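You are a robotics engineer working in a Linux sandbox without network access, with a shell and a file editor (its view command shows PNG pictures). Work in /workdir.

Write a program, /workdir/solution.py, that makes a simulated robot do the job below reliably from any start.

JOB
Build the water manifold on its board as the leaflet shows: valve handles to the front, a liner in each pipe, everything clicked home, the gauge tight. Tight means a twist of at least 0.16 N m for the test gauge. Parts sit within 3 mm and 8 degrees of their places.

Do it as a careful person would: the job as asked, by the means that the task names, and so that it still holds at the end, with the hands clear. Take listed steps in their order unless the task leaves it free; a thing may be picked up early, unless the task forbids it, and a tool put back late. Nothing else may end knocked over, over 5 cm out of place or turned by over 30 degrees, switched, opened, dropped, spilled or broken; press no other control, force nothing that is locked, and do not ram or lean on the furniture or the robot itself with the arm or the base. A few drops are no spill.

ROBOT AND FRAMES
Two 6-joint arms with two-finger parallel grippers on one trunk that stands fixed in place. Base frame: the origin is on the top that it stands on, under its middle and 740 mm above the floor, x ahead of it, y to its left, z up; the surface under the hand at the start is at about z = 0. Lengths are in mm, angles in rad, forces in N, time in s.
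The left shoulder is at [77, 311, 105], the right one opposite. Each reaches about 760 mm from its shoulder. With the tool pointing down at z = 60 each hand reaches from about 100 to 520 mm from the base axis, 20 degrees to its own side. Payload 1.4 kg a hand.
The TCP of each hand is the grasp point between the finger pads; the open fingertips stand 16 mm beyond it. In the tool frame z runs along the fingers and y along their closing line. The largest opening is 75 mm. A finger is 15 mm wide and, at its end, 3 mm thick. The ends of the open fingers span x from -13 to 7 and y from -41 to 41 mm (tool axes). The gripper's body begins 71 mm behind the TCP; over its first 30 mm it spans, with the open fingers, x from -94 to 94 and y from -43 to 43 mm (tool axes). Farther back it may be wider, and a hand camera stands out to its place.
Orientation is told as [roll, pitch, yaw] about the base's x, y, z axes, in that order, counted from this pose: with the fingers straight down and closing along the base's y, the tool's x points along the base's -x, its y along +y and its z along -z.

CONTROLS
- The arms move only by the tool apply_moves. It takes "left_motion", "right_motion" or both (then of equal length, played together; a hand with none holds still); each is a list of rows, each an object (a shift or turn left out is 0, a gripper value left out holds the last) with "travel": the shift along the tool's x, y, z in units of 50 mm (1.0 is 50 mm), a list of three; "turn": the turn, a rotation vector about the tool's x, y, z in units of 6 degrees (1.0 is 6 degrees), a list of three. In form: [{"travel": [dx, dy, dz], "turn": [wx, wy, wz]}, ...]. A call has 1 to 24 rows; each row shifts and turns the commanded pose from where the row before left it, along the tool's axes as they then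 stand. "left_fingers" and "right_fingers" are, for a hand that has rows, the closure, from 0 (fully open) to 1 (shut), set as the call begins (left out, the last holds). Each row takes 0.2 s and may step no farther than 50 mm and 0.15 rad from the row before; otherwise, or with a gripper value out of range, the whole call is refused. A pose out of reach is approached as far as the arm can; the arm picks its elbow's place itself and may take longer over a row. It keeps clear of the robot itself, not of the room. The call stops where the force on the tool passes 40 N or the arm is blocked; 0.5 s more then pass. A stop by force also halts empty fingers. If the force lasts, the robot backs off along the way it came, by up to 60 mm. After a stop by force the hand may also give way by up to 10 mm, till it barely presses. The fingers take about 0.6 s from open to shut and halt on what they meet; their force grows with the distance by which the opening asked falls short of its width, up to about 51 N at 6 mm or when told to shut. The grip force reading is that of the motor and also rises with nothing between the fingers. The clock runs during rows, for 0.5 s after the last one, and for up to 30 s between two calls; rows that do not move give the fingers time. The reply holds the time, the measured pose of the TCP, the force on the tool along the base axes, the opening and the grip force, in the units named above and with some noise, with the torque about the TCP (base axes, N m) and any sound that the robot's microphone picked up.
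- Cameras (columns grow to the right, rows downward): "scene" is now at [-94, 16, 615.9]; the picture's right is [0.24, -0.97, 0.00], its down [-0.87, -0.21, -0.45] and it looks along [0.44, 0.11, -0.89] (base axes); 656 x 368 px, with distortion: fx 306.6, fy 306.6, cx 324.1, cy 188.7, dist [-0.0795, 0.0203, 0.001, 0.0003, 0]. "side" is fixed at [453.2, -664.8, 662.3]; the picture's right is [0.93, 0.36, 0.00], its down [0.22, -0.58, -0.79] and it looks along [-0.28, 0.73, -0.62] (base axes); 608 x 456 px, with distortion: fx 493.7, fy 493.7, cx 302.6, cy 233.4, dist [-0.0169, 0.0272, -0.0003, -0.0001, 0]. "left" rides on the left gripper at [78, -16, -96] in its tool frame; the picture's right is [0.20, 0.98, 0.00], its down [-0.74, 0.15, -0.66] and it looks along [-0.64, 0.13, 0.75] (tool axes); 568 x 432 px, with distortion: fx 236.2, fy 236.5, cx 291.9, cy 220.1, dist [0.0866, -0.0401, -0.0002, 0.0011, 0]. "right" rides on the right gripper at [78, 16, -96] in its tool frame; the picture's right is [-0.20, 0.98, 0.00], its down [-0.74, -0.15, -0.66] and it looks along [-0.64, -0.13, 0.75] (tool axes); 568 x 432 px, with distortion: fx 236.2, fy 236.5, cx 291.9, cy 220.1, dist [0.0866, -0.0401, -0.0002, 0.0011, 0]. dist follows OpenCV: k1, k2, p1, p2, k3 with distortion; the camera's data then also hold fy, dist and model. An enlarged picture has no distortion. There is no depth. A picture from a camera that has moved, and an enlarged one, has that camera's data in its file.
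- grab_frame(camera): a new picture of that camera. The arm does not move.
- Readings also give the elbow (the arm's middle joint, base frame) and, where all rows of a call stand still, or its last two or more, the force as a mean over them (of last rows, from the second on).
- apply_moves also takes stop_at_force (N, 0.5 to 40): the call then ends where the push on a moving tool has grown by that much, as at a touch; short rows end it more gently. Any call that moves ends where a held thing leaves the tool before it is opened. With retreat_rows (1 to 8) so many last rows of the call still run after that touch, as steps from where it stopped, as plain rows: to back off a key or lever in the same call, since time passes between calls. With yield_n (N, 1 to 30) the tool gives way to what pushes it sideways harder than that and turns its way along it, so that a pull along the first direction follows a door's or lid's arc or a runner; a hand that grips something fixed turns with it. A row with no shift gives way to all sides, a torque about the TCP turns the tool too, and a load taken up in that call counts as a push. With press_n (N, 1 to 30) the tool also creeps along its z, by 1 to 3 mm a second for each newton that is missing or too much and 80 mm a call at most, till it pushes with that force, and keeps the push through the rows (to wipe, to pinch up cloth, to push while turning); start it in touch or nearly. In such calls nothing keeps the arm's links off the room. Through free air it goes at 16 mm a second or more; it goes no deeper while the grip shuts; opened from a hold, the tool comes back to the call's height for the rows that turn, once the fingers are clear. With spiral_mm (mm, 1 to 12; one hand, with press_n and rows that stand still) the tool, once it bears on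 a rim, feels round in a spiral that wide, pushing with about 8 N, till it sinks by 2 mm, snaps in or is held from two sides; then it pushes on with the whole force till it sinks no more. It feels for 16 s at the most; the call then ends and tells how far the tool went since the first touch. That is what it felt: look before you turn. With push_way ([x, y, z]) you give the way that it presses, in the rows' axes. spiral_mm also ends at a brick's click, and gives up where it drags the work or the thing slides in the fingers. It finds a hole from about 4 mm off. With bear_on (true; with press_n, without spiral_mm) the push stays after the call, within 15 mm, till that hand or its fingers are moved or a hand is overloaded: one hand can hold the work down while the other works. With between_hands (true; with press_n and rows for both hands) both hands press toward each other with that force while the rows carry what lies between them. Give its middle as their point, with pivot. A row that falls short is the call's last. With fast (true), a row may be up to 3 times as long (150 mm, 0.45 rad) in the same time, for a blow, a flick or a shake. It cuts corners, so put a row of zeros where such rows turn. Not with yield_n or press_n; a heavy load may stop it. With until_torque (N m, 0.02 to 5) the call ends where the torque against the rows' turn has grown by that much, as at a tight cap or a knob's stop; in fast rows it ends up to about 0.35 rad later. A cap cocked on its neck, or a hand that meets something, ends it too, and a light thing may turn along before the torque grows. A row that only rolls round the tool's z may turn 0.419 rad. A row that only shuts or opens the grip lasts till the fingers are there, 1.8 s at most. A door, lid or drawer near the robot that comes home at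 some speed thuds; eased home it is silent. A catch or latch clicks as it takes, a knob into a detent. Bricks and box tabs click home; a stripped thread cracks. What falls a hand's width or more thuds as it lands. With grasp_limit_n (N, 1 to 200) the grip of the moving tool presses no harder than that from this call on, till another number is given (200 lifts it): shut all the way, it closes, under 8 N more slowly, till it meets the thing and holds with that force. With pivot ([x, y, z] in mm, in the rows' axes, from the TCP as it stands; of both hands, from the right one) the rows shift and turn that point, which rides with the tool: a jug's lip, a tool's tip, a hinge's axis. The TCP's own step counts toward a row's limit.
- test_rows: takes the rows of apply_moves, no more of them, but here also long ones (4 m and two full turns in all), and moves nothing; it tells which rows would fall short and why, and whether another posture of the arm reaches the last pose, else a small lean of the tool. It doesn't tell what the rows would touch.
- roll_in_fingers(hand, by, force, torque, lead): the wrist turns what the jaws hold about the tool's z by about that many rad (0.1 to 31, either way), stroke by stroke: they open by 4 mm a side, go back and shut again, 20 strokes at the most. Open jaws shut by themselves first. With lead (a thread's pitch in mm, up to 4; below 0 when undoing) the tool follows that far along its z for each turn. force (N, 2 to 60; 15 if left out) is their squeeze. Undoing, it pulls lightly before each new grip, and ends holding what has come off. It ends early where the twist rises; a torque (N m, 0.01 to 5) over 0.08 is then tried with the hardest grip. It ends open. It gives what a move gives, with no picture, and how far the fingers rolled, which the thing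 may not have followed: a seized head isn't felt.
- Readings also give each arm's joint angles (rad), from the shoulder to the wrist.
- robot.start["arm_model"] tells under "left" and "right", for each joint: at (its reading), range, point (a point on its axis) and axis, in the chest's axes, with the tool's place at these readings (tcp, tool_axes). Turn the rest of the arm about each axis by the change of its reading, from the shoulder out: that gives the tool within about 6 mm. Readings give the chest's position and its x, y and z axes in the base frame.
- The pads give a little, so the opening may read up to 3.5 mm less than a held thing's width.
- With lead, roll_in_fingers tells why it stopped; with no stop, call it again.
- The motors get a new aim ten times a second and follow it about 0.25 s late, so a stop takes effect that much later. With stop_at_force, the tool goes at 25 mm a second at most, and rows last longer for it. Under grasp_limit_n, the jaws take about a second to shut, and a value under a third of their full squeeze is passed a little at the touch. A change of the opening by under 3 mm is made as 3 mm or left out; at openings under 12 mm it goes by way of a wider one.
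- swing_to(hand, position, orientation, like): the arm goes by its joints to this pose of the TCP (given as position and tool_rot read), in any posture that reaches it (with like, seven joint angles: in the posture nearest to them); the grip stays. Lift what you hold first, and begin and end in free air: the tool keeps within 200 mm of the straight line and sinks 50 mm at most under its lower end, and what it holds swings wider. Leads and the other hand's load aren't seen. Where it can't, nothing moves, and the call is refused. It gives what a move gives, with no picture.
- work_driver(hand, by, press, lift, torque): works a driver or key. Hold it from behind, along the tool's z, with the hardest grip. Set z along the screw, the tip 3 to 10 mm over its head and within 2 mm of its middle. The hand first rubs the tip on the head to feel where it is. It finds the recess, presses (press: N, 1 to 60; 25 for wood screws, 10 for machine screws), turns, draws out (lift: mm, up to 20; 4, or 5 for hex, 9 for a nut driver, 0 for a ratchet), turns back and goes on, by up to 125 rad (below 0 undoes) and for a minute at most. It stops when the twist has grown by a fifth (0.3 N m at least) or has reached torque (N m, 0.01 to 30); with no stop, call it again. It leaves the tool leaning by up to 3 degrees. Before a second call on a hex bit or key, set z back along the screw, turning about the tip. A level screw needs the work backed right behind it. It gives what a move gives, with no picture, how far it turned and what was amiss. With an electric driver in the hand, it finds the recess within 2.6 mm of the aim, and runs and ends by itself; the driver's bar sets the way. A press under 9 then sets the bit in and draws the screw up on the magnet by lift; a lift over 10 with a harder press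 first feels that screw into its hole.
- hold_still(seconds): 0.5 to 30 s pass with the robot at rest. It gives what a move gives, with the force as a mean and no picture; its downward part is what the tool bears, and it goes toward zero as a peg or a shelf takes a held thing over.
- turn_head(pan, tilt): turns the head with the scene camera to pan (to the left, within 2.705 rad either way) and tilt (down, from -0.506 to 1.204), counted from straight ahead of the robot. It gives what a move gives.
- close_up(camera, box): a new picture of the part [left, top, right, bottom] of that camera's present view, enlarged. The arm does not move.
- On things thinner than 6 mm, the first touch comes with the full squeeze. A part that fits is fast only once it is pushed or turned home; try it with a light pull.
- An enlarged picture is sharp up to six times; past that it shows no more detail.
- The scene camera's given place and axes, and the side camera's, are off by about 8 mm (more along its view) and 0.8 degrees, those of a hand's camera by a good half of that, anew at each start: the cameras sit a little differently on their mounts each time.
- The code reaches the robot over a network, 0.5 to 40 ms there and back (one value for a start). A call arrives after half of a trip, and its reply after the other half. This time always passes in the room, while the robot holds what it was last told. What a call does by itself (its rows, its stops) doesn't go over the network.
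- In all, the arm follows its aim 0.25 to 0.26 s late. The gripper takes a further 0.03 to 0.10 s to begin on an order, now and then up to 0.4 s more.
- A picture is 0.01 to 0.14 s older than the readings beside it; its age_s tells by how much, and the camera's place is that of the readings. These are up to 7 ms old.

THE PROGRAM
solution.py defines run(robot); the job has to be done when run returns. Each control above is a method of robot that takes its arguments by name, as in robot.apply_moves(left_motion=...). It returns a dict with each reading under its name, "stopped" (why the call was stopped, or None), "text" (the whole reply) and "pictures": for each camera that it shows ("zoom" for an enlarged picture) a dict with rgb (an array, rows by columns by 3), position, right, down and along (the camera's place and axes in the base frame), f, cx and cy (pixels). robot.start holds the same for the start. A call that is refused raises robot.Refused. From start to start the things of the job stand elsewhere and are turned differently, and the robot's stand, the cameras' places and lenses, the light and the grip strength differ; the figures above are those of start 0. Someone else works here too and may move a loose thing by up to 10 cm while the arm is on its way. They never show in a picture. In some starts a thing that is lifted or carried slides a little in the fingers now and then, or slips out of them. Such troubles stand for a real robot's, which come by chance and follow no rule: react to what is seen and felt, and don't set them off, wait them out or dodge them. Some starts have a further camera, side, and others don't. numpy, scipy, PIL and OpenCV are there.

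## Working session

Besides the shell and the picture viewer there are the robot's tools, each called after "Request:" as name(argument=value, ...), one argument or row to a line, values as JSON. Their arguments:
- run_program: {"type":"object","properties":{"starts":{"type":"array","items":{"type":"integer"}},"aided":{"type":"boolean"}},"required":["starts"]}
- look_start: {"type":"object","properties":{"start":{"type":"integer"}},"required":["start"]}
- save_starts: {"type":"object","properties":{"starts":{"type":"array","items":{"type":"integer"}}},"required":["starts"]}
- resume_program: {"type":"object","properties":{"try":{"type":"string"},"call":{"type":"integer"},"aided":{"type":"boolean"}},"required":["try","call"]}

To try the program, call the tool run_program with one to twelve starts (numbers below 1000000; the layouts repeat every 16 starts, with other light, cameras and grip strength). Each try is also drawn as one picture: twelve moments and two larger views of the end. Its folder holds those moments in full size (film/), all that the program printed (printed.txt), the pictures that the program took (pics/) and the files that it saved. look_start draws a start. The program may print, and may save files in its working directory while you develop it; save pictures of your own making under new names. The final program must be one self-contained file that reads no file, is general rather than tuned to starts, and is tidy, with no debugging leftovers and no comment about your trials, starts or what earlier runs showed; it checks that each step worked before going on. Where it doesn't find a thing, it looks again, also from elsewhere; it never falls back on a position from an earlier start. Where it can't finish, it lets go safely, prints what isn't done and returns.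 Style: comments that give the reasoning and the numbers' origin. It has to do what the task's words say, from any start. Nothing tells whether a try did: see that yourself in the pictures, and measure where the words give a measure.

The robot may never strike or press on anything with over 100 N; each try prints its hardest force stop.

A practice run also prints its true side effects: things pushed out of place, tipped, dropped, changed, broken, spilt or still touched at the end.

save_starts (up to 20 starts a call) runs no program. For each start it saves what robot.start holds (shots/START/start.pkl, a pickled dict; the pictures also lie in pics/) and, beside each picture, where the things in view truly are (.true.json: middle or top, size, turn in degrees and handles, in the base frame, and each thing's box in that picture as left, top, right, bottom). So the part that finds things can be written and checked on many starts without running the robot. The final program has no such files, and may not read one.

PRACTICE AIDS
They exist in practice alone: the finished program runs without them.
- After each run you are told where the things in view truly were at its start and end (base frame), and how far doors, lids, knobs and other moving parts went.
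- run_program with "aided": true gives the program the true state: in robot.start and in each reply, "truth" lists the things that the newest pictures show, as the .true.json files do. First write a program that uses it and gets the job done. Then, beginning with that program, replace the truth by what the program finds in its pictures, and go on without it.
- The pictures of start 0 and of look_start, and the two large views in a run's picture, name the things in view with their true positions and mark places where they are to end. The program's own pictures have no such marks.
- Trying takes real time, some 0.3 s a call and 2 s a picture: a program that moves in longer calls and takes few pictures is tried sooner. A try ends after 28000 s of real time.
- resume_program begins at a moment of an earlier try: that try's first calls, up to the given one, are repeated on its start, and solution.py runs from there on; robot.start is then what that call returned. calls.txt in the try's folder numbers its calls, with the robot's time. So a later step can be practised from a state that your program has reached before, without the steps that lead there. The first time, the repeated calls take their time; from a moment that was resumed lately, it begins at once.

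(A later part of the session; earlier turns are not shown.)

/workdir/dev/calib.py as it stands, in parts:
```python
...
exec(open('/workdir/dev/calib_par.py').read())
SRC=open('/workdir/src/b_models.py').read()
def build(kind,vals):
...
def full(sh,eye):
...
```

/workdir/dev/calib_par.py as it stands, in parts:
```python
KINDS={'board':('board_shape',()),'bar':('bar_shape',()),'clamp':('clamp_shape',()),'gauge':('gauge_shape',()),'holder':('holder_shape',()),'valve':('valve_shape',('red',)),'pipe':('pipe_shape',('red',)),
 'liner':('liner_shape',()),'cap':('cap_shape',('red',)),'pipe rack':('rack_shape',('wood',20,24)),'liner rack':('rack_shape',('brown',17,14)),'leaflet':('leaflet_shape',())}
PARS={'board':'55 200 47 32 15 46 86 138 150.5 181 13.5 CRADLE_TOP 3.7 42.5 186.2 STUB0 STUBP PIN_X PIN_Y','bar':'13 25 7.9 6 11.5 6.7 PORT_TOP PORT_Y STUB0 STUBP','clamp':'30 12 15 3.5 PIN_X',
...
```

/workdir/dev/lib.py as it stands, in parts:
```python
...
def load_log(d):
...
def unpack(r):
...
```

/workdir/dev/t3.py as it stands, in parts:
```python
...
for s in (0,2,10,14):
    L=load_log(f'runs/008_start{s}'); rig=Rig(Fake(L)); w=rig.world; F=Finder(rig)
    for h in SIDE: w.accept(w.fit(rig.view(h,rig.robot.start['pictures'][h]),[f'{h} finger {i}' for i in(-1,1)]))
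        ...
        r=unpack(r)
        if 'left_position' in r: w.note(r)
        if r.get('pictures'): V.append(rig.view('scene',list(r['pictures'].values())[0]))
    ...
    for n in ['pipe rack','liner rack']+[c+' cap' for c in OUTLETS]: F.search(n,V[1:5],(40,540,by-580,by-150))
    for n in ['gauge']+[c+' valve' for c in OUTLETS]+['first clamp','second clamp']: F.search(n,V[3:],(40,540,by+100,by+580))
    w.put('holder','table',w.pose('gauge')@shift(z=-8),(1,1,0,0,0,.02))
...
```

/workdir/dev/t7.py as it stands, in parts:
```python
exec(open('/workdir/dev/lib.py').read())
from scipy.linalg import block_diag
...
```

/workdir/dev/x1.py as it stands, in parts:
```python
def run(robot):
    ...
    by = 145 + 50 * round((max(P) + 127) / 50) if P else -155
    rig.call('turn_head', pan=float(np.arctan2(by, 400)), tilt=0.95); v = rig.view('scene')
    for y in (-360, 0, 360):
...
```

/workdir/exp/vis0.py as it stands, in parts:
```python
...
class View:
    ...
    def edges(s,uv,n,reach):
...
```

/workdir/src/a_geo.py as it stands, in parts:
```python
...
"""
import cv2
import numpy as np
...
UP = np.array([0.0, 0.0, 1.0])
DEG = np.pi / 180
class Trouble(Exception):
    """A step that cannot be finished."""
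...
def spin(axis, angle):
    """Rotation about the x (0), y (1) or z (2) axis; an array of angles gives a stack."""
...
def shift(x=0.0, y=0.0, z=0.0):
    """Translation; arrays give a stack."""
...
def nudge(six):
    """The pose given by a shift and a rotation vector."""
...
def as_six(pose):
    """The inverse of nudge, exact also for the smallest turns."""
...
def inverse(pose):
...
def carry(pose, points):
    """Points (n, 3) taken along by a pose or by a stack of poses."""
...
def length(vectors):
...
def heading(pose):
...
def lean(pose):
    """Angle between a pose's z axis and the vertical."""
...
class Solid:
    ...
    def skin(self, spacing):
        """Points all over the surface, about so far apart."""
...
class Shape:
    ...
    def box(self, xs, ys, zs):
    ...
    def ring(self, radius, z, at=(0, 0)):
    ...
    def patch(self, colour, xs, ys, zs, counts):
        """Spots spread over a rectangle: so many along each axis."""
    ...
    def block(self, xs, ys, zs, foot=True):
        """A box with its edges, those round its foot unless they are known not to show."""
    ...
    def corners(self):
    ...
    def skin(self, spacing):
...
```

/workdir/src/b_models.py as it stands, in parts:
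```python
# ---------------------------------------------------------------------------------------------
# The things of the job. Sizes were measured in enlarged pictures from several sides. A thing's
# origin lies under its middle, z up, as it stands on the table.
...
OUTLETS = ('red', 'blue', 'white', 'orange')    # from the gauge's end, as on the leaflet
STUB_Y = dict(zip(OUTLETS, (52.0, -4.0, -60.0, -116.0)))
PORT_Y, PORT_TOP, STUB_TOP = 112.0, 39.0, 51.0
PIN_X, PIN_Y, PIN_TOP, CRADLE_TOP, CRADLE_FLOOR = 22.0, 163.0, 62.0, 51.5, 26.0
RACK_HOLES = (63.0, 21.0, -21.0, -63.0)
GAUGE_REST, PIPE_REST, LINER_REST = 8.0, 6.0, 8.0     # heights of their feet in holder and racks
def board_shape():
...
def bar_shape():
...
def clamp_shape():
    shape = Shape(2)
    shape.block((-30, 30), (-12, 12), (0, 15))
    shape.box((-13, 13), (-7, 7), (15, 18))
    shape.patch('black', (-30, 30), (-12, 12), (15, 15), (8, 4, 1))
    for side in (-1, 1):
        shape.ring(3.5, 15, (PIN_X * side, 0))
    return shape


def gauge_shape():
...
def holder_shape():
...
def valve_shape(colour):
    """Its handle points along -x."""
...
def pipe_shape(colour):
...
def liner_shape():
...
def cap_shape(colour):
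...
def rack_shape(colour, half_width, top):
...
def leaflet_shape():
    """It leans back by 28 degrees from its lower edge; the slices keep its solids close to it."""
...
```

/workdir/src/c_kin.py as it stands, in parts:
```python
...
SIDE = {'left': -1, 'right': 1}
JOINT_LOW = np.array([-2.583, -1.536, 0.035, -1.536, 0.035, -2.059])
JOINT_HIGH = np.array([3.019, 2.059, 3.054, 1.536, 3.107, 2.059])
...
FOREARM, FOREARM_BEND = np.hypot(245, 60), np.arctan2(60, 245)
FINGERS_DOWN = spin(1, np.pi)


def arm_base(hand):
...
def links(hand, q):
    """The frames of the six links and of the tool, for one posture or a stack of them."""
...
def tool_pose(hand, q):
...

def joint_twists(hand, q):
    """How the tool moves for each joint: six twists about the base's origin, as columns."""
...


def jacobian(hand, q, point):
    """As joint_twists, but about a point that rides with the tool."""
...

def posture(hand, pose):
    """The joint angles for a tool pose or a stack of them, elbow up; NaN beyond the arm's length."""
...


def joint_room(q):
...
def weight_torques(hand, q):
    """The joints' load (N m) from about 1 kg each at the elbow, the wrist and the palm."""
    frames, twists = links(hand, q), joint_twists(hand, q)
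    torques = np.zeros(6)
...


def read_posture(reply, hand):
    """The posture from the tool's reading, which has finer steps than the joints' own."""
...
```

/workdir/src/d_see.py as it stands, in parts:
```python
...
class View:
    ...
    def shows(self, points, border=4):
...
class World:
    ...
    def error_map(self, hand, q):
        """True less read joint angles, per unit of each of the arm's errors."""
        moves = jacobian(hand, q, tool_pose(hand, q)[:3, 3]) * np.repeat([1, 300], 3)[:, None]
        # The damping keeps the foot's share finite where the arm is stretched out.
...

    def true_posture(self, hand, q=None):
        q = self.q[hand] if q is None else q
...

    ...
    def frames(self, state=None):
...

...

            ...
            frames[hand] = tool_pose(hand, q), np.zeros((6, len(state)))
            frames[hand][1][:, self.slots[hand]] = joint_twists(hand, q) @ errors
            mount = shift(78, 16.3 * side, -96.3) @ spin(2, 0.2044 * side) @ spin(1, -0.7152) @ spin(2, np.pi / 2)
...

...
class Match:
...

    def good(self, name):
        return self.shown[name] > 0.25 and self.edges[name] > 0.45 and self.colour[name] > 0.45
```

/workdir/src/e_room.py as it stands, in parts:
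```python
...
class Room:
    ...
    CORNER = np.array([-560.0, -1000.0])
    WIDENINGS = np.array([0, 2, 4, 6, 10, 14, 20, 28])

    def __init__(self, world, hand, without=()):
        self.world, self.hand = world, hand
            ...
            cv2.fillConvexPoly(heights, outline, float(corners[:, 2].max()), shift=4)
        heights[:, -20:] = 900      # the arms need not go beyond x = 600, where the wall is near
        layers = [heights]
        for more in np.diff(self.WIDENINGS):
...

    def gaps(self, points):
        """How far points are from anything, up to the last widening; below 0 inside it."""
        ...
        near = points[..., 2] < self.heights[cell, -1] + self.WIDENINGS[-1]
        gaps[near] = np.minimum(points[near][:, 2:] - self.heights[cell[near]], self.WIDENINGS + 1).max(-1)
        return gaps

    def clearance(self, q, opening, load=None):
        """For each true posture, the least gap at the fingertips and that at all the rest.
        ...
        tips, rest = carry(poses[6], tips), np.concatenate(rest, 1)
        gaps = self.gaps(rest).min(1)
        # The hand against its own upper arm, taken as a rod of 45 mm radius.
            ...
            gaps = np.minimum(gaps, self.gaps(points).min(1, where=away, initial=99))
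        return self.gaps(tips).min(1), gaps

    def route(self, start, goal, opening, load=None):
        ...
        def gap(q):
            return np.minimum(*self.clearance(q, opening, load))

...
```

View /workdir/view/m.png

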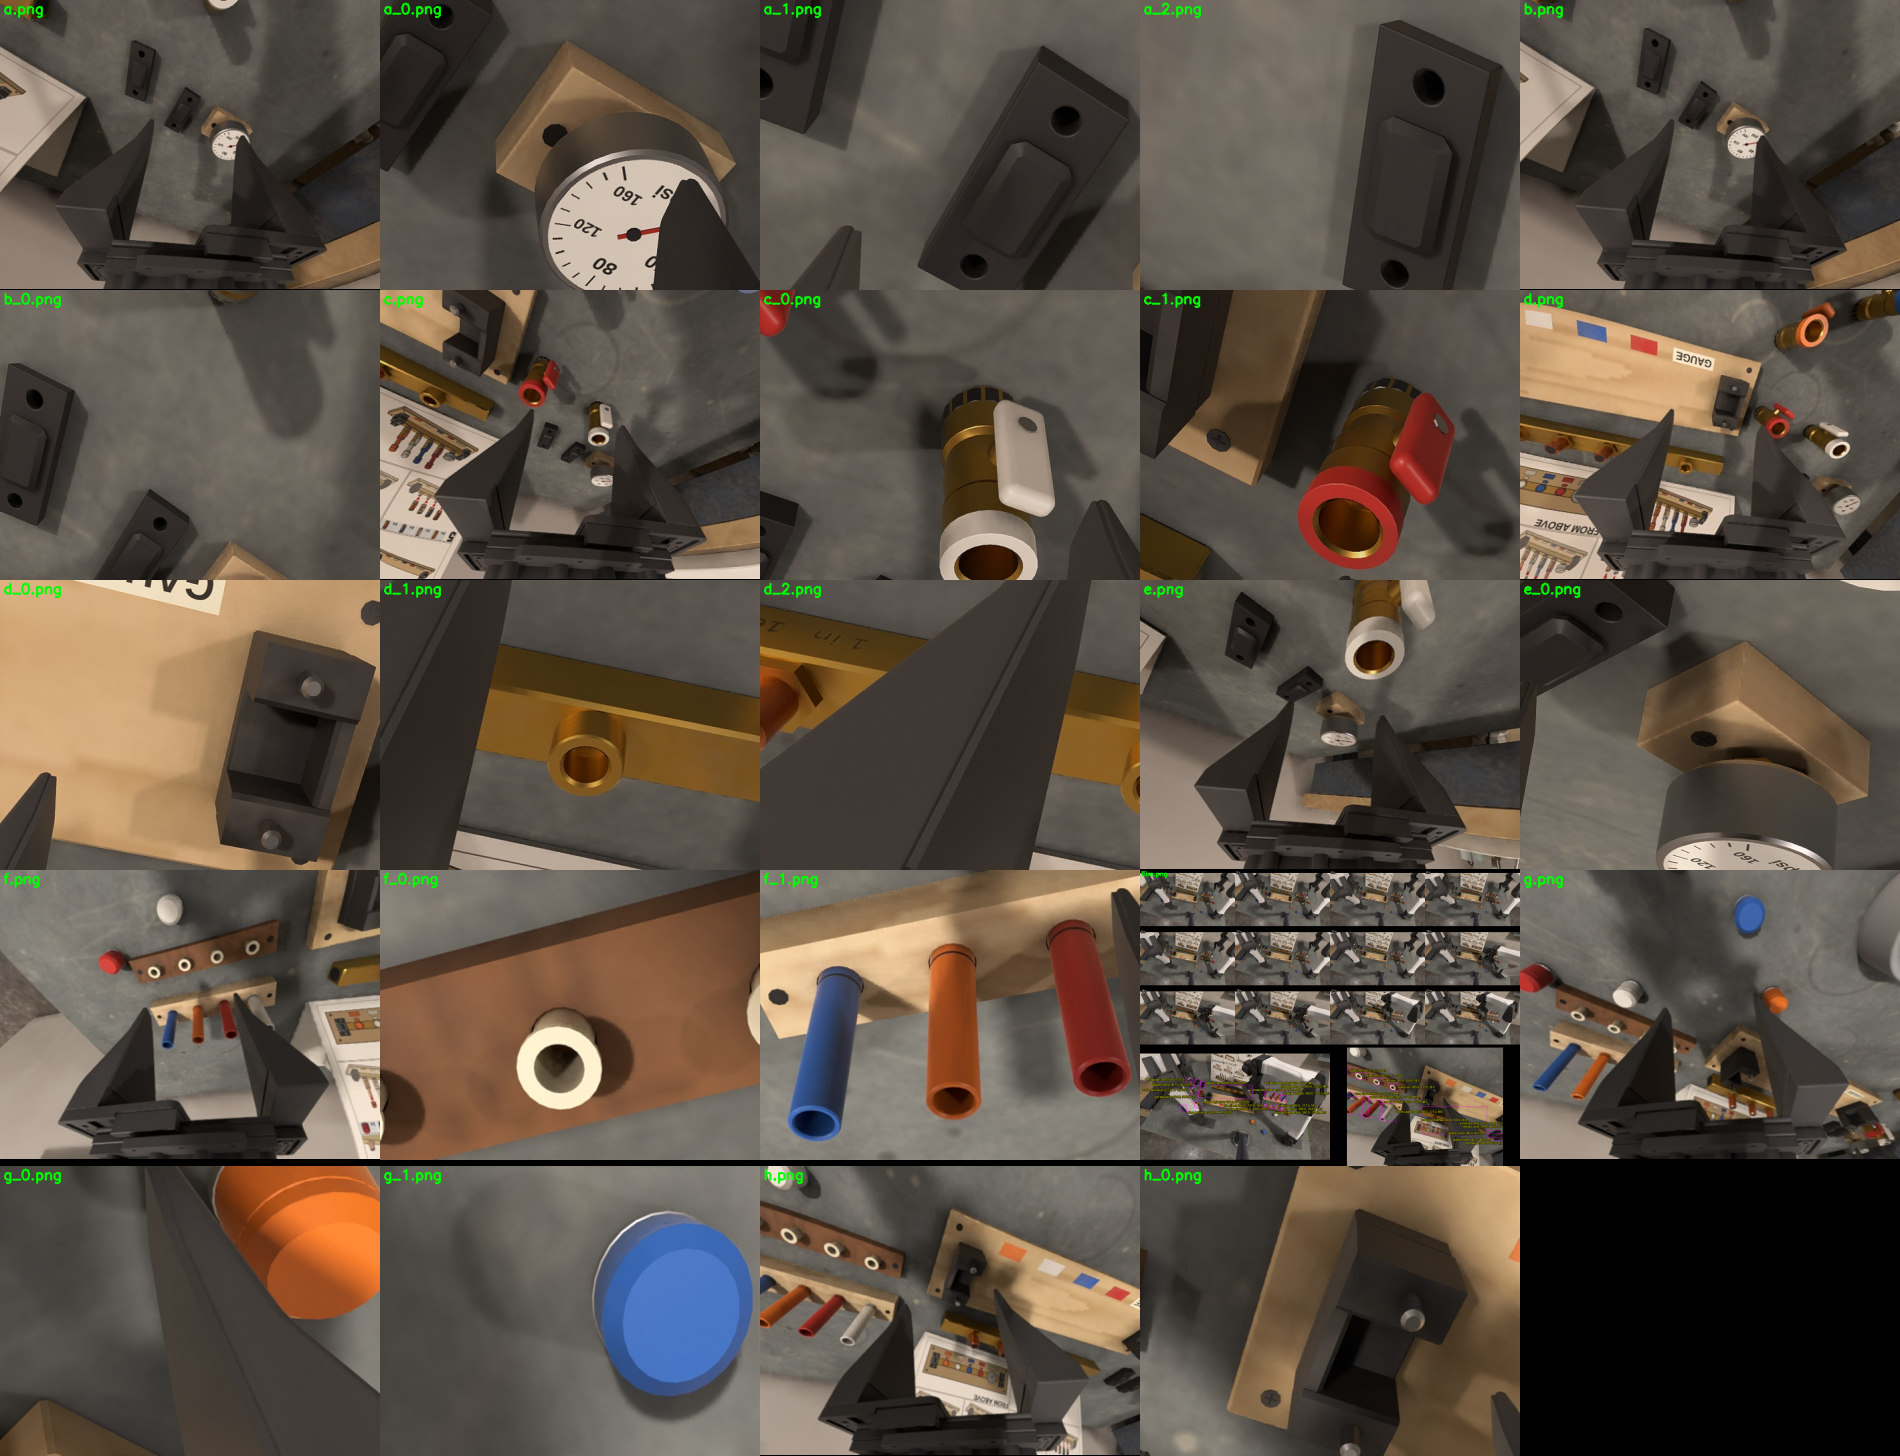

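```bash
cd /workdir; python3 - <<'EOF'
p='src/c_kin.py'; s=open(p).read()
a=s.index("def joint_twists"); b=s.index("def posture(")
s=s[:a]+'''def jacobian(hand, q, point=np.zeros(3)):
    """How the tool moves and turns at a point for each joint: six twists, as columns."""
    side, frames = SIDE[hand], links(hand, q)[:6]
    axes = np.stack([sign * pose[..., :3, axis] for pose, axis, sign
                     in zip(frames, (2, 1, 1, 1, 2, 0), (side, 1, 1, 1, -side, side))], -1)
    levers = point[..., None] - np.stack([pose[..., :3, 3] for pose in frames], -1)
    return np.concatenate([np.cross(axes, levers, axis=-2), axes], -2)


def give(hand, q, force):
    """How far beyond a posture the joints must be aimed for the TCP to exert a force."""
    return force @ jacobian(hand, q, tool_pose(hand, q)[..., :3, 3])[..., :3, :] / STIFFNESS


'''+s[b:]
a=s.index("    frames, twists = links(hand, q), joint_twists"); b=s.index("def read_posture")
s=s[:a]+'''    frames, twists = links(hand, q), jacobian(hand, q)
    torques = np.zeros(q.shape)
    for joints, pose in ((2, frames[2]), (3, frames[3]), (6, frames[6] @ shift(-44, 0, -100))):
        rise = twists[..., 2, :] + twists[..., 3, :] * pose[..., 1, 3:] - twists[..., 4, :] * pose[..., 0, 3:]
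        torques[..., :joints] -= 0.01 * rise[..., :joints]
    return torques


'''+s[b:]
s=s.replace("FINGERS_DOWN = spin(1, np.pi)\n","FINGERS_DOWN = spin(1, np.pi)\nSTIFFNESS = np.array([80e3, 80e3, 80e3, 10e3, 10e3, 10e3])     # N mm per rad, measured by pressing\n")
open(p,'w').write(s)
p='src/d_see.py'; s=open(p).read()
a=s.index("        moves = jacobian(hand, q, tool_pose"); b=s.index("    def true_posture")
s=s[:a]+'''        moves = jacobian(hand, q, tool_pose(hand, q)[..., :3, 3]) * np.repeat([1, 300], 3)[:, None]
        back = np.swapaxes(moves, -1, -2)
        # The damping keeps the foot's share finite where the arm is stretched out.
        foot = back @ np.linalg.inv(moves @ back + 15 ** 2 * np.eye(6))[..., :3]
        each = np.eye(6) + 0 * moves
        return np.concatenate([each, each * weight_torques(hand, q)[..., None], foot, each], -1)

'''+s[b:]
s=s.replace("joint_twists(hand, q) @ errors","jacobian(hand, q) @ errors")
open(p,'w').write(s)

p='src/e_room.py'; s=open(p).read()
s=s.replace('''    WIDENINGS = np.array([0, 2, 4, 6, 10, 14, 20, 28])
''','''    WIDENINGS = np.array([0, 2, 4, 6, 10, 14, 20, 28])
    LOOSE_TOP = 66.0    # of the tallest loose thing, which someone may have put anywhere
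''')
s=s.replace('''        heights[:, -20:] = 900      # the arms need not go beyond x = 600, where the wall is near
''','''        # Beyond the job's own area there is the wall ahead, and higher furniture to the sides.
        x, y = (self.CORNER[i] + self.CELL * np.arange(n) for i, n in enumerate(heights.shape[::-1]))
        aside = abs(y - frames['board'][0][1, 3]) > 590
        heights[aside] = np.maximum(heights[aside], 230)
        heights[:, x > 600] = 900
''')
s=s.replace("def gaps(self, points):","def gaps(self, points, floor=0.0):")
s=s.replace('''self.WIDENINGS + 1).max(-1)
        return gaps''','''self.WIDENINGS + 1).max(-1)
        return np.minimum(gaps, points[..., 2] - floor)''')
s=s.replace("def clearance(self, q, opening, load=None):","def clearance(self, q, opening, load=None, floor=0.0):")
s=s.replace("gaps = self.gaps(rest).min(1)","gaps = self.gaps(rest, floor).min(1)").replace("return self.gaps(tips).min(1), gaps","return self.gaps(tips, floor).min(1), gaps")
s=s.replace("self.clearance(q, opening, load))","self.clearance(q, opening, load, self.LOOSE_TOP))")
open(p,'w').write(s)
EOF
cat > src/f_rig.py <<'EOF'


# ---------------------------------------------------------------------------------------------
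# Driving the arms and the cameras
# ---------------------------------------------------------------------------------------------

class Rig:
    """The robot's controls, in terms of joint postures, kept in step with the world."""
    # Raised above everything, and leaning out to the back, where the arm hides nothing.
    RAISED = np.array([-0.1, 1.3, 0.9, np.pi / 2, 0.0])
    PARKED = np.array([-2.25, 0.6, 0.7, 0.55, np.pi / 2, 0.0])
    FRICTION = 0.0045   # rad by which a joint stays behind its aim, measured in slow sweeps

    def __init__(self, robot):
        self.robot, self.world = robot, World()
        self.reply = robot.start
        self.world.note(robot.start)
        self.aim = dict(self.world.q)                       # the posture each arm is told to have
        self.sag = {hand: np.zeros(6) for hand in SIDE}     # how far it stays from that, beyond friction
        self.weight = dict.fromkeys(SIDE, 0.0)              # of what it carries
        self.heard = ''
        # Most of each first picture is the grey table, which gives the camera's white balance.
        self.table_colour = {camera: np.median(picture['rgb'].reshape(-1, 3), 0)
                             for camera, picture in robot.start['pictures'].items()}

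    def call(self, control, **arguments):
        reply = getattr(self.robot, control)(**arguments)
        if 'left_position' in reply:
            self.reply = reply
            self.world.note(reply)
            self.heard += reply['text']
        return reply

    def lose_aim(self, hand):
        """After a stop or one of the robot's own routines, the arm is aimed at where it is."""
        self.aim[hand], self.sag[hand] = self.world.q[hand], np.zeros(6)

    def play(self, hand, postures, opening=None, **options):
        """Sends these postures as rows, split where a step is too long. Tells whether all ran."""
        if opening is not None:
            options[hand + '_fingers'] = float(np.clip(1 - opening / 75, 0, 1))
        rows, aims, last = [], [], self.aim[hand]
        for q in np.clip(postures, JOINT_LOW, JOINT_HIGH):
            step = as_six(inverse(tool_pose(hand, last)) @ tool_pose(hand, q))
            parts = int(max(length(step[:3]) / 46, length(step[3:]) / 0.142)) + 1
            for aim in np.linspace(last, q, parts + 1)[1:]:
                step = as_six(inverse(tool_pose(hand, last)) @ tool_pose(hand, aim))
                rows.append({'travel': (step[:3] / 50).tolist(), 'turn': (step[3:] / (6 * DEG)).tolist()})
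                aims.append(aim)
                last = aim
        for first in range(0, len(rows), 24):
            reply = self.call('apply_moves', **{hand + '_motion': rows[first:first + 24]}, **options)
            self.aim[hand] = aims[first:first + 24][-1]
            if reply['stopped']:
                self.lose_aim(hand)
                return False
        return True

    def leg(self, hand, a, b, pace):
        """Rows for a straight joint move that eases in and out, at most `pace` mm a row."""
        poses = tool_pose(hand, np.linspace(a, b, 12))
        steps = np.array([as_six(step) for step in inverse(poses[:-1]) @ poses[1:]])
        rate = 11 * max(length(steps[:, :3]).max() / pace, length(steps[:, 3:]).max() / 0.14)
        speeds = np.r_[0.4, np.ones(max(0, int(np.ceil(rate - 0.8)))), 0.4]
        return list(a + np.outer(np.cumsum(speeds) / speeds.sum(), b - a))

    def glide(self, hand, postures, pace=44, opening=None):
        rows, last = [], self.aim[hand]
        for q in postures:
            rows += self.leg(hand, last, q, pace)
            last = q
        return self.play(hand, rows + [last], opening)

    def lead(self, hand, q, push=0.0):
        """The aim that holds a posture, with the load, and with a push straight down."""
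        return q + self.sag[hand] + give(hand, q, (self.weight[hand] - push) * UP)

    def travel(self, hand, goal, opening=None, load=None):
        """Goes round all obstacles to a true posture."""
        world = self.world
        route = Room(world, hand).route(world.true_posture(hand), goal, opening or world.opening[hand], load)
        if route is None:
            raise Trouble(f'the {hand} arm has no free way')
        self.sag[hand] = np.clip(self.sag[hand], -0.015, 0.015)
        aims = [self.lead(hand, world.read_for(hand, q)) for q in route]
        if not self.glide(hand, aims, 32 if load else 44, None if load else opening):
            raise Trouble(f'the {hand} arm was stopped on its way')

    def park(self, hand):
        if abs(self.aim[hand] - self.PARKED).max() > 0.1:
            if 'board' in self.world.frames():
                self.travel(hand, self.world.true_posture(hand, self.PARKED))
            else:
                self.glide(hand, [np.r_[yaw, self.RAISED] for yaw in (self.aim[hand][0], -1.9)] + [self.PARKED])

    def steer(self, hand, pose, pace=15, push=0.0, opening=None, free=True):
        """Moves the tool in a straight line to a true pose, allowing for friction and sag."""
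        world = self.world
        before, start = world.q[hand], world.pose(hand)
        step = as_six(inverse(start) @ pose)
        n = int(max(length(step[:3]) / pace, length(step[3:]) / 0.1)) + 1
        shares = np.r_[np.arange(1, n), n - 0.3, n] / n if n > 1 else [1.0]
        path = posture(hand, np.array([start @ nudge(step * share) for share in shares]))
        if np.isnan(path).any():
            raise Trouble(f'the {hand} arm does not reach there')
        path = world.read_for(hand, path)
        friction = self.FRICTION * np.clip((path[-1] - before) / 0.004, -1, 1)
        done = self.play(hand, self.lead(hand, path, push) + friction, opening)
        if done and free:
            moved = abs(world.q[hand] - before) > 0.005
            self.sag[hand] += np.where(moved, 0.7, 0.3) * (path[-1] - world.q[hand])
        return done

    def servo(self, hand, pose, within, point=np.zeros(3), pace=15):
        """Steers until a point in the tool is this near its place sideways, and fairly near in height."""
        for _ in range(5):
            self.steer(hand, pose, pace)
            miss = (carry(self.world.pose(hand), point[None]) - carry(pose, point[None]))[0]
            if length(miss[:2]) < within and abs(miss[2]) < 2 * within:
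                break
        return miss

    def set_fingers(self, hand, opening, **options):
        self.play(hand, [self.aim[hand]], opening, **options)
        return self.world.opening[hand]

    def view(self, camera, picture=None):
        """A new picture, or the given one, ready for matching."""
        picture = picture or self.call('grab_frame', camera=camera)['pictures'][camera]
        if camera == 'scene':
            axes, _, back = np.linalg.svd(np.array([picture['right'], picture['down'], picture['along']], float).T)
            self.world.head = shift(*picture['position'])
            self.world.head[:3, :3] = axes @ back
        return View(camera, picture, self.table_colour[camera])

    def close_up(self, view, points):
        """An enlarged picture of the part of this view in which these points lie."""
        pixels = view.pixels(carry(inverse(self.world.pose(view.camera + ' camera')), points))
        low, high = np.clip(pixels.min(0), 0, view.size), np.clip(pixels.max(0), 0, view.size)
        half = view.size / 2 * np.clip(((high - low) / view.size).max(), 1 / 6, 1)
        middle = np.clip((low + high) / 2, half, view.size - half)
        reply = self.call('close_up', camera=view.camera, box=np.r_[middle - half, middle + half].tolist())
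        return View(view.camera, reply['pictures']['zoom'], self.table_colour[view.camera])
EOF
cat > src/g_find.py <<'EOF'


# ---------------------------------------------------------------------------------------------
# Finding things
# ---------------------------------------------------------------------------------------------

def kind_of(name):
    return name.split()[-1]


def around(point, reach):
    return point[0] - reach, point[0] + reach, point[1] - reach, point[1] + reach


class Finder:
    # Grid step and headings to try. The fixtures face the robot; loose things may lie anyhow.
    GRIDS = {
        'board': (8, np.arange(-20, 21, 2.5)), 'leaflet': (9, np.arange(-36, 37, 3)),
        'rack': (5, np.arange(-20, 21, 4)), 'bar': (6, np.arange(-180, 180, 3)),
        'clamp': (3, np.arange(0, 180, 10)), 'valve': (3, np.arange(0, 360, 20)),
        'gauge': (3, [0]), 'cap': (2.5, [0]), 'pipe': (2.5, [0]), 'liner': (2, [0]),
    }
    LOOSE = ['bar', 'first clamp', 'second clamp'] + [f'{c} {kind}' for kind in ('valve', 'cap') for c in OUTLETS]

    def __init__(self, rig):
        self.rig, self.world = rig, rig.world
        shapes = {'board': board_shape(), 'leaflet': leaflet_shape(), 'bar': bar_shape(),
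                  'pipe rack': rack_shape('wood', 20, 24), 'liner rack': rack_shape('brown', 17, 14),
                  'gauge': gauge_shape(), 'holder': holder_shape(),
                  'first clamp': clamp_shape(), 'second clamp': clamp_shape()}
        for colour in OUTLETS:
            shapes.update({colour + ' valve': valve_shape(colour), colour + ' pipe': pipe_shape(colour),
                           colour + ' liner': liner_shape(), colour + ' cap': cap_shape(colour)})
        for name, shape in shapes.items():
            self.world.add(name, shape)

    def known(self, name):
        return self.world.things[name].parent is not None

    def free_spot(self, name, pose):
        """Whether a thing could be at this pose without being inside another."""
        world, frames = self.world, self.world.frames()
        middle = carry(pose, world.things[name].shape.middle()[None])
        for other, shape, at, _ in world.screens(frames):
            point = carry(inverse(at), middle)[0]
            if other != name and any(np.all(s.planes[:, :3] @ point + s.planes[:, 3] < 0) for s in shape.solids):
                return False
        return True

    def choose(self, name, guesses):
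        """Fits each guess (view, parent, pose, spread) and keeps the best, if it is good."""
        world, thing = self.world, self.world.things[name]
        best = None
        for view, parent, pose, spread in guesses:
            world.put(name, parent, pose, spread)
            match = world.fit(view, [name])
            if match.good(name) and (not best or match.merit(name) > best[0].merit(name)):
                if self.free_spot(name, world.frames(match.state)[name][0]):
                    best = match, parent, pose
        thing.parent = None
        if best:
            world.accept(best[0])
            thing.parent, thing.pose = best[1:]
        return bool(best)

    def search(self, name, views, region):
        """Looks for a thing that stands somewhere in a region (x0, x1, y0, y1) of the table."""
        step, yaws = self.GRIDS[kind_of(name)]
        self.world.things[name].parent = None
        x, y = np.meshgrid(np.arange(*region[:2], step), np.arange(*region[2:], step))
        places = np.c_[x.ravel(), y.ravel(), np.full(x.size, GAUGE_REST * (name == 'gauge'))]
        turns = spin(2, np.array(yaws) * DEG)
        found = [(score, view, pose) for view in views
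                 for score, pose in self.world.scan(view, self.world.things[name].shape, places, turns, step, 5)
                 if self.free_spot(name, pose)]
        found.sort(key=lambda entry: -entry[0])
        # The place is left wide open, so that it does not pull on the camera's errors.
        spread = (4 * step, 4 * step, 0.1, 0.002, 0.002, (yaws[1] - yaws[0]) * DEG if len(yaws) > 1 else 0)
        return self.choose(name, [(view, 'table', pose, spread) for score, view, pose in found[:4]
                                  if score > 0.75 * found[0][0]])

    def share_in(self, view, name, frames):
        camera = frames[view.camera + ' camera'][0]
        return view.shows(carry(inverse(camera) @ frames[name][0], self.world.skin(name))).mean()

    def in_sight(self, view, without=()):
        """The known things that a view shows large enough to be told from chance edges."""
        world, frames = self.world, self.world.frames()
        eye = frames[view.camera + ' camera'][0][:3, 3]
        return [name for name, thing in world.things.items()
                if name in frames and thing.slot and thing.parent not in SIDE and name not in (*without, 'leaflet', 'holder')
                and self.share_in(view, name, frames) > 0.1
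                and view.focal[0] * np.ptp(thing.shape.corners(), axis=0).max()
                > 28 * length(carry(frames[name][0], thing.shape.middle()[None])[0] - eye)]

    def settle(self, view, names):
        """Fixes the camera by these things together. Returns those that are where they were thought."""
        for _ in range(3):
            if not names:
                break
            match = self.world.fit(view, names)
            sound = [name for name in names if match.good(name, 0.12)]
            if sound and all(name in sound or match.shown[name] <= 0.12 for name in names):
                if match.strain > 7:
                    break
                self.world.accept(match)
                return sound
            names = sound
        return []

    def fit_fingers(self, view):
        """The fingers, which always show, tell how the camera sits on the hand."""
        names = [f'{view.camera} finger {sign}' for sign in (-1, 1)]
        match = self.world.fit(view, names)
        if all(match.good(name) for name in names):
            self.world.accept(match)

    def find_board(self):
        for pan in (None, 0.0, 0.6, -0.6):
            if pan is not None:
                self.rig.call('turn_head', pan=pan, tilt=0.95)
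            if self.search('board', [self.rig.view('scene')], (120, 460, -450, 450)):
                return
        raise Trouble('the board is not to be seen')

    def tiles(self):
        """The head camera's view of the job's area, and enlarged pictures that cover it."""
        rig, middle = self.rig, self.world.pose('board')[1, 3]
        rig.call('turn_head', pan=float(np.arctan2(middle, 400)), tilt=0.95)
        whole = rig.view('scene')
        self.settle(whole, ['board'])
        tile = np.array([(x, y, z) for x in (-130, 130) for y in (-200, 200) for z in (0, 60)], float)
        tiles = [rig.close_up(whole, tile + [x, middle + y, 0]) for y in (0, 360, -360) for x in (170, 390)]
        for view in tiles[:2]:
            self.settle(view, ['board'])
        return whole, tiles

    def table_area(self):
        middle = self.world.pose('board')[1, 3]
        return 20, 560, middle - 580, middle + 580

    def fill_racks(self, tiles):
        """Finds each colour's pipe. The liners are all alike, and are looked at as they are taken."""
        spread = (0.4, 0.4, 0.3, 0.008, 0.008, 0)
        for colour, hole in zip(OUTLETS, RACK_HOLES):
            self.world.put(colour + ' liner', 'liner rack', shift(0, hole, LINER_REST), spread)
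        frames = self.world.frames()
        view = max(tiles, key=lambda tile: self.share_in(tile, 'pipe rack', frames))
        for colour in sorted(OUTLETS, key='white'.__eq__):
            holes = [shift(0, hole, PIPE_REST) for hole in RACK_HOLES]
            self.choose(colour + ' pipe', [(view, 'pipe rack', pose, spread) for pose in holes
                                           if self.free_spot(colour + ' pipe', frames['pipe rack'][0] @ pose)])

    def survey(self):
        """Finds everything with the head camera, while the arms are out of its way."""
        world = self.world
        for hand in SIDE:
            self.fit_fingers(self.rig.view(hand, self.rig.robot.start['pictures'][hand]))
            self.rig.park(hand)
        self.find_board()
        whole, tiles = self.tiles()
        middle = world.pose('board')[1, 3]
        self.search('leaflet', [whole], (330, 560, middle - 200, middle + 200))
        self.search('bar', [whole], (100, 520, middle - 250, middle + 250))
        for name in ['pipe rack', 'liner rack', 'gauge'] + self.LOOSE[1:]:
            self.search(name, tiles, self.table_area())
        if self.known('gauge'):
            world.put('holder', 'table', shift(*world.pose('gauge')[:2, 3]), np.zeros(6))
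        if self.known('pipe rack') and self.known('liner rack'):
            self.fill_racks(tiles)

    def look_again(self):
        """Looks for all loose things that are lost, with the head camera."""
        for hand in SIDE:
            self.rig.park(hand)
        whole, tiles = self.tiles()
        for name in self.LOOSE:
            if not self.known(name):
                self.search(name, [whole] if name == 'bar' else tiles, self.table_area())

    def spot(self, hand, name):
        """Takes a close look at a part before it is picked up, and at what stands next to it."""
        world = self.world
        view, place = self.rig.view(hand), world.pose(name)[:3, 3]
        loose = [other for other in self.in_sight(view) if other in self.LOOSE and world.things[other].parent == 'table']
        for other in loose:
            world.doubt(world.things[other].slot, (1, 1, 0, 0, 0, 0.1 * (kind_of(other) == 'valve')))
        sound = self.settle(view, self.in_sight(view))
        if name not in loose:
            return name in sound
        for other in loose:
            was = world.pose(other)[:3, 3]
            if other == name or (other not in sound and length(was - place) < 110):
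                self.search(other, [view], around(was, 25)) or self.search(other, [view], around(was, 130))
        return self.known(name)

    def sight(self, hand, name):
        """Looks at a held part together with the things under it. Tells whether both were seen."""
        world, view = self.world, self.rig.view(hand)
        if not self.settle(view, self.in_sight(view)):
            return False
        return bool(self.settle(view, [name]))
EOF
cat > src/h_plan.py <<'EOF'


# ---------------------------------------------------------------------------------------------
# Choosing the hand and the grasp
# ---------------------------------------------------------------------------------------------

Grip = namedtuple('Grip', 'width point pad headings alike depth push')
Move = namedtuple('Move', 'cost hand grasp parent seat')
HEADINGS = np.arange(0, 360, 15)
PITCHES = np.arange(-20, 61, 5)

# For each kind of part: its width in the fingers; a point of it, and the point of the pads (x, z)
# that goes there; the headings from which it can be taken; the turns that leave it looking the same;
# how deep it goes into its seat; and the hardest push that it may need.
GRIPS = {
    'bar': Grip(26, (0, -4, 15.5), (0, 3), (90, 270), (0,), CRADLE_TOP - CRADLE_FLOOR, 10),
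    'clamp': Grip(24, (0, 0, 10), (0.5, 9), (0, 180), (0, 180), PIN_TOP - CRADLE_TOP, 35),
    'gauge': Grip(50, (0, 0, 38), (0, 0), HEADINGS, HEADINGS, 12, 5),
    'valve': Grip(26, (0, 0, 55), (-1, 0), (330, 345, 0, 15, 30), (0,), 22, 35),
    'pipe': Grip(15.8, (0, 0, 70), (-1, 0), HEADINGS, HEADINGS, 22, 35),
    'liner': Grip(15.2, (0, 0, 19.2), (1.5, 10.5), HEADINGS, HEADINGS, 18.5, 15),
    'cap': Grip(26, (0, 0, 20), (-1, 3), HEADINGS, HEADINGS, 22, 35),
}
SPARE = 20      # how much wider than a part the fingers go down round it
HOVER = 14      # how high over its seat's mouth a part arrives


def grasps(kind):
    """The tool's pose in the part's frame, for each pitch and heading."""
    grip = GRIPS[kind]
    return (shift(*grip.point) @ spin(2, HEADINGS * DEG) @ spin(1, np.pi - PITCHES[:, None] * DEG)
            @ shift(-grip.pad[0], 0, -grip.pad[1]))


class Planner:
    def __init__(self, world):
        self.world = world

    def rises(self, name, pose):
        """How far over its grasp the hand looks at a part, and how far it lifts it."""
        heights = carry(pose, self.world.things[name].shape.corners())[:, 2]
        tips = carry(pose, np.array([GRIPS[kind_of(name)].point]))[0, 2] - 17 + GRIPS[kind_of(name)].pad[1]
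        return max(Room.LOOSE_TOP, heights.max()) + 14 - tips, (100 if kind_of(name) == 'pipe' else 80) - heights.min()

    def rate(self, room, name, pose, stops, opening, push=0.0):
        """The cost of each grasp for a part at a pose: by the joints' room and the gaps round the hand.

        Each stop is a rise over the pose and the floor that the hand has to clear there.
        """
        hand, tools = room.hand, pose @ grasps(kind_of(name))
        costs = np.zeros(tools.shape[:2])
        for rise, floor in stops:
            true = posture(hand, shift(z=rise) @ tools)
            live = np.isfinite(costs) & (joint_room(true) > -0.1)
            costs[~live] = np.inf
            if not live.any():
                break
            true = true[live]
            read = self.world.read_for(hand, true)
            slack = joint_room(read) - 0.035
            if push and rise == stops[0][0]:
                slack = np.minimum(slack, joint_room(read + give(hand, read, -push * UP)))
            tips, rest = room.clearance(true, opening, None, floor)
            gap = np.minimum(tips - 3, rest - 7)
            cost = 0.5 * np.exp(-np.maximum(slack, 0) / 0.04) + np.exp(-np.maximum(gap, 0) / 4) + 0.1 * abs(true[:, 4:] - [np.pi / 2, 0]) @ [2, 0.5]
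            costs[live] += np.where((slack > 0) & (gap > 0), cost, np.inf)
        return costs

    def taking(self, room, name, pose):
        look, lift = self.rises(name, pose)
        stops = [(3, 0), (25, 0), (look, Room.LOOSE_TOP), (lift, Room.LOOSE_TOP)]
        grip = GRIPS[kind_of(name)]
        costs = self.rate(room, name, pose, stops, grip.width + SPARE)
        return np.where(np.isin(HEADINGS, grip.headings), costs, np.inf)

    def seating(self, room, name, pose):
        grip = GRIPS[kind_of(name)]
        stops = [(11 if kind_of(name) == 'liner' else 4, 0), (grip.depth + HOVER, 0)]
        # A pitched hand pushes with its weak wrist, and its camera sees the seat from the side.
        costs = self.rate(room, name, pose, stops, grip.width + 10, grip.push) + (PITCHES[:, None] / 25) ** 2
        if kind_of(name) == 'gauge':
            costs[PITCHES != 0] = np.inf
        return costs

    def best(self, hand, name, taking, leaving, parent, seat, turns):
        """The cheapest grasp that serves at both ends, with the part left in any of these turns."""
        total = np.array([taking + np.roll(leaving, -list(HEADINGS).index(turn), 1) for turn in turns])
        turn, pitch, heading_ = np.unravel_index(total.argmin(), total.shape)
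        return Move(total.min(), hand, grasps(kind_of(name))[pitch, heading_], parent, seat @ spin(2, turns[turn] * DEG))

    def plan(self, name, parent, seat):
        """The next move of a part: to its seat, or else to a place from which it can be taken there."""
        world, grip = self.world, GRIPS[kind_of(name)]
        rooms = {hand: Room(world, hand, [name]) for hand in SIDE}
        taking = {hand: self.taking(rooms[hand], name, world.pose(name)) for hand in SIDE}
        seating = {hand: self.seating(rooms[hand], name, world.pose(parent) @ seat) for hand in SIDE}
        move = min((self.best(hand, name, taking[hand], seating[hand], parent, seat, grip.alike) for hand in SIDE),
                   key=lambda move: move.cost)
        if not np.isfinite(move.cost):
            raise Trouble(f'no grasp takes the {name} to its place')
        return move
EOF
sed -i 's/^import cv2$/from collections import namedtuple\n\nimport cv2/' src/a_geo.py
python3 - <<'EOF'
p='/workdir/src/d_see.py'; s=open(p).read()
s=s.replace('''    def good(self, name):
        return self.shown[name] > 0.25 and''','''    def good(self, name, least=0.25):
        return self.shown[name] > least and''')
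open(p,'w').write(s)
p='/workdir/src/b_models.py'; s=open(p).read()
s=s.replace("shape.block((-30, 30), (-12, 12), (0, 15))\n    shape.box((-13, 13), (-7, 7), (15, 18))\n    shape.patch('black', (-30, 30), (-12, 12), (15, 15), (8, 4, 1))","shape.block((-30, 30), (-12, 12), (0, 12))\n    shape.box((-13, 13), (-7, 7), (12, 18))\n    shape.patch('black', (-30, 30), (-12, 12), (12, 12), (8, 4, 1))").replace("shape.ring(3.5, 15, (PIN_X","shape.ring(3.4, 12, (PIN_X")
open(p,'w').write(s)
EOF
cat > dev/t8.py <<'EOF'
exec(open('/workdir/dev/lib.py').read())
class Fake:
    def __init__(s,L): s.start=unpack(L[0][2])
s=int(sys.argv[1]); L=load_log(f'runs/008_start{s}'); rig=Rig(Fake(L)); w=rig.world; F=Finder(rig)
V=[];RGB=[]
for n,k,r in L[1:14]:
    r=unpack(r)
    if 'left_position' in r: w.note(r)
    if r.get('pictures'): p=list(r['pictures'].values())[0]; V.append(rig.view('scene',p)); RGB.append(p['rgb'])
V=V[1:];RGB=RGB[1:]
os_=F.search
def S(n,vs,reg):
    t=time.time(); ok=os_(n,vs,reg); print(n,ok,round(time.time()-t,1),(w.pose(n)[:3,3],round(heading(w.pose(n))/DEG)) if ok else ''); return ok
F.search=S; rig.park=lambda h:0; F.find_board=lambda:S('board',V[:1],(120,460,-450,450))
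def tiles():
    for v in V[3:5]: print(F.settle(v,['board']))
    return V[0],V[1:]
F.tiles=tiles; F.survey(); print([(n,w.things[n].pose[1,3]) for n in w.things if n.endswith('pipe')])
for h in SIDE: w.q[h]=Rig.PARKED
P=Planner(w)
def go(n,par,seat):
    t=time.time()
    try: m=P.plan(n,par,seat); T=w.pose(par)@m.seat@m.grasp; print(n,m.hand,round(m.cost,2),'pitch',round(180-lean(T)/DEG),posture(m.hand,w.pose(n)@m.grasp).round(2),posture(m.hand,T).round(2),round(time.time()-t,1))
    except Trouble as e: print(e)
    w.put(n,par,seat,np.zeros(6))
go('bar','board',shift(z=CRADLE_FLOOR))
go('first clamp','board',shift(0,163,CRADLE_TOP)); go('second clamp','board',shift(0,-163,CRADLE_TOP)); go('gauge','bar',shift(0,PORT_Y,27))
for c in OUTLETS: go(c+' valve','bar',shift(0,STUB_Y[c],29))
for c in OUTLETS: go(c+' pipe',c+' valve',shift(z=44))
for c in OUTLETS: go(c+' liner',c+' pipe',shift(z=65.5))
for c in OUTLETS: go(c+' cap',c+' pipe',shift(z=63.5))
EOF
export OMP_NUM_THREADS=1; python3 dev/t8.py 0 & python3 dev/t8.py 2 > /tmp/o2; wait; tail -20 /tmp/o2
```

```text
board True 0.5 (array([254.015, 138.36 ,   0.001]), 0)
['board']
['board']
leaflet True 0.6 (array([422.858, 159.938,   0.017]), -6)
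bar True 1.2 (array([357.715, 157.434,  -0.018]), -3)
pipe rack True 1.9 (array([ 353.41 , -188.811,    0.   ]), 0)
liner rack True 0.6 (array([ 278.852, -188.568,   -0.   ]), 0)
gauge True 0.8 (array([383.25 , 560.412,   7.997]), 0)
first clamp True 4.6 (array([394.796, 493.299,  -0.004]), -2)
second clamp True 4.5 (array([378.912, 428.78 ,  -0.003]), 9)
red valve True 0.7 (array([262.989, 372.716,   0.004]), -5)
blue valve True 0.5 (array([109.377, 451.232,   0.001]), 20)
white valve True 1.9 (array([277.016, 467.742,   0.005]), 3)
orange valve True 1.0 (array([160.503, 364.708,   0.002]), 0)
red cap True 0.4 (array([ 257.117, -304.845,   -0.005]), 0)
blue cap True 0.3 (array([  77.635, -140.981,   -0.   ]), 0)
white cap True 1.0 (array([ 221.599, -211.687,   -0.004]), 0)
orange cap True 0.4 (array([130.262, -54.401,  -0.004]), 0)
[('red pipe', np.float64(21.0)), ('blue pipe', np.float64(-63.0)), ('white pipe', np.float64(63.0)), ('orange pipe', np.float64(-21.0))]
bar left 0.81 pitch 0 [ 0.57  0.37  1.81  0.96  1.57 -1.06] [ 0.82  0.08  2.06  1.    1.57 -0.75] 0.2
no grasp takes the first clamp to its place
second clamp left 0.89 pitch 0 [-0.36  0.5   1.62  1.02  1.57 -0.2 ] [0.93 0.5  1.42 1.23 1.57 0.93] 0.2
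gauge left 0.7 pitch 0 [-0.78  0.53  1.46  1.15  1.57  1.84] [ 0.28 -0.12  2.07  1.19  1.57 -0.24] 0.2
red valve left 0.35 pitch 0 [-0.32 -0.01  2.12  1.03  1.57 -0.15] [ 0.38 -0.08  1.96  1.26  1.57  0.64] 0.2
blue valve left 0.5 pitch 0 [-1.08 -0.29  2.35  1.08  1.57 -0.73] [0.6  0.05 1.84 1.26 1.57 0.6 ] 0.2
white valve left 0.44 pitch 0 [-0.61  0.2   1.89  1.06  1.57 -0.31] [0.72 0.15 1.73 1.27 1.57 0.98] 0.2
orange valve left 1.32 pitch 0 [-0.31 -0.49  2.47  1.16  1.57 -0.83] [0.91 0.39 1.42 1.34 1.57 0.39] 0.2
red pipe left 3.28 pitch 40 [ 0.97  0.69  1.19  0.6   1.37 -0.27] [ 0.49 -0.68  2.21  0.92  1.55 -0.03] 0.1
blue pipe right 2.18 pitch 30 [ 0.13 -0.2   2.24  0.57  1.49 -0.11] [1.17 0.53 1.01 1.08 1.63 0.11] 0.1
white pipe right 1.09 pitch 25 [0.54 0.05 1.99 0.67 1.58 0.01] [1.11 0.39 1.2  1.12 1.6  0.06] 0.2
orange pipe right 0.79 pitch 20 [ 0.29 -0.02  2.04  0.76  1.57  0.03] [ 1.03  0.28  1.33  1.2   1.47 -0.26] 0.2
red liner left 1.52 pitch 20 [1.1  0.68 1.26 0.85 1.59 0.05] [ 0.5  -0.32  1.81  1.31  1.56 -0.03] 0.2
blue liner left 1.89 pitch 25 [1.14 0.75 1.15 0.8  1.61 0.08] [ 0.68 -0.29  1.81  1.19  1.53 -0.09] 0.2
white liner right 1.98 pitch 25 [ 0.37 -0.33  2.47  0.57  1.51 -0.14] [1.11 0.42 1.06 1.23 1.6  0.06] 0.2
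orange liner right 1.59 pitch 20 [ 0.21 -0.3   2.43  0.66  1.56 -0.04] [ 1.04  0.3   1.2   1.29  1.57 -0.01] 0.2
red cap right 4.24 pitch 40 [-0.39 -0.49  2.66  0.65  0.94 -1.07] [ 1.18  0.59  0.93  0.93  1.49 -0.1 ] 0.1
blue cap left 2.18 pitch 20 [ 1.5   0.63  1.39  0.97  1.26 -1.1 ] [ 0.69 -0.22  1.77  1.24  1.54 -0.09] 0.2
white cap left 1.9 pitch 25 [ 1.26  0.87  1.01  0.83  1.55 -0.04] [ 0.85 -0.15  1.74  1.12  1.6   0.06] 0.2
orange cap left 1.41 pitch 20 [1.38 0.25 1.96 0.59 1.59 0.07] [ 0.95  0.1   1.48  1.22  1.54 -0.09] 0.2
bar left 0.88 pitch 0 [ 0.28  0.21  2.02  0.9   1.57 -1.09] [ 0.64 -0.08  2.23  0.99  1.57 -0.92] 0.2
first clamp left 1.87 pitch 10 [-1.06  0.01  2.3   0.78  1.41  1.91] [-0.26  0.08  2.01  1.22  1.61 -0.24] 0.1
second clamp left 0.87 pitch 0 [-0.59  0.56  1.53  1.05  1.57  0.05] [0.83 0.31 1.68 1.15 1.57 0.84] 0.2
no grasp takes the gauge to its place
red valve left 0.29 pitch 5 [-0.83  0.4   1.61  1.05  1.56 -0.15] [ 0.16 -0.22  2.07  1.22  1.61  0.43] 0.2
blue valve left 1.08 pitch 5 [-1.12 -0.07  2.17  1.08  1.49 -1.9 ] [ 0.37 -0.17  2.03  1.23  1.64  0.91] 0.2
white valve left 0.57 pitch 5 [-0.73 -0.24  2.3   1.01  1.52 -0.62] [ 0.59 -0.05  1.92  1.21  1.64  0.87] 0.2
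orange valve left 0.91 pitch 0 [-0.94 -0.47  2.46  1.15  1.57 -1.64] [0.73 0.16 1.71 1.27 1.57 0.74] 0.2
red pipe left 1.91 pitch 30 [ 0.91  0.63  1.23  0.81  1.39 -0.34] [ 0.21 -0.6   2.11  1.11  1.55 -0.03] 0.1
blue pipe right 3.18 pitch 40 [ 0.37 -0.26  2.36  0.33  1.62  0.08] [ 1.19  0.61  0.97  0.87  1.49 -0.1 ] 0.1
white pipe left 1.2 pitch 20 [ 0.89  0.64  1.18  0.99  1.54 -0.13] [ 0.67 -0.24  1.86  1.18  1.54 -0.09] 0.2
orange pipe right 1.13 pitch 25 [ 0.46  0.01  2.03  0.66  1.53 -0.07] [1.12 0.41 1.16 1.13 1.59 0.05] 0.2
red liner left 1.61 pitch 20 [ 1.02  0.46  1.6   0.73  1.57 -0.01] [ 0.22 -0.41  1.87  1.34  1.56 -0.03] 0.2
blue liner left 1.52 pitch 20 [1.07 0.61 1.38 0.81 1.58 0.04] [ 0.47 -0.34  1.82  1.31  1.56 -0.03] 0.2
white liner left 1.53 pitch 20 [1.11 0.78 1.1  0.92 1.6  0.08] [ 0.67 -0.23  1.74  1.28  1.54 -0.09] 0.2
orange liner right 1.96 pitch 25 [ 0.45 -0.28  2.44  0.55  1.53 -0.08] [1.12 0.44 1.02 1.24 1.59 0.05] 0.2
red cap left 2.82 pitch 35 [ 1.25  0.9   1.01  0.62  1.53 -0.05] [ 0.09 -0.65  2.08  1.14  1.34 -0.35] 0.1
blue cap left 1.44 pitch 15 [1.39 0.29 1.9  0.7  1.59 0.08] [ 0.48 -0.27  1.8   1.35  1.56 -0.03] 0.2
white cap left 1.71 pitch 25 [ 1.24  0.82  1.1   0.79  1.54 -0.06] [ 0.67 -0.31  1.86  1.16  1.53 -0.1 ] 0.2
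orange cap left 1.16 pitch 15 [0.85 0.43 1.7  0.76 1.65 0.32] [ 0.83 -0.01  1.58  1.31  1.59  0.06] 0.1
```

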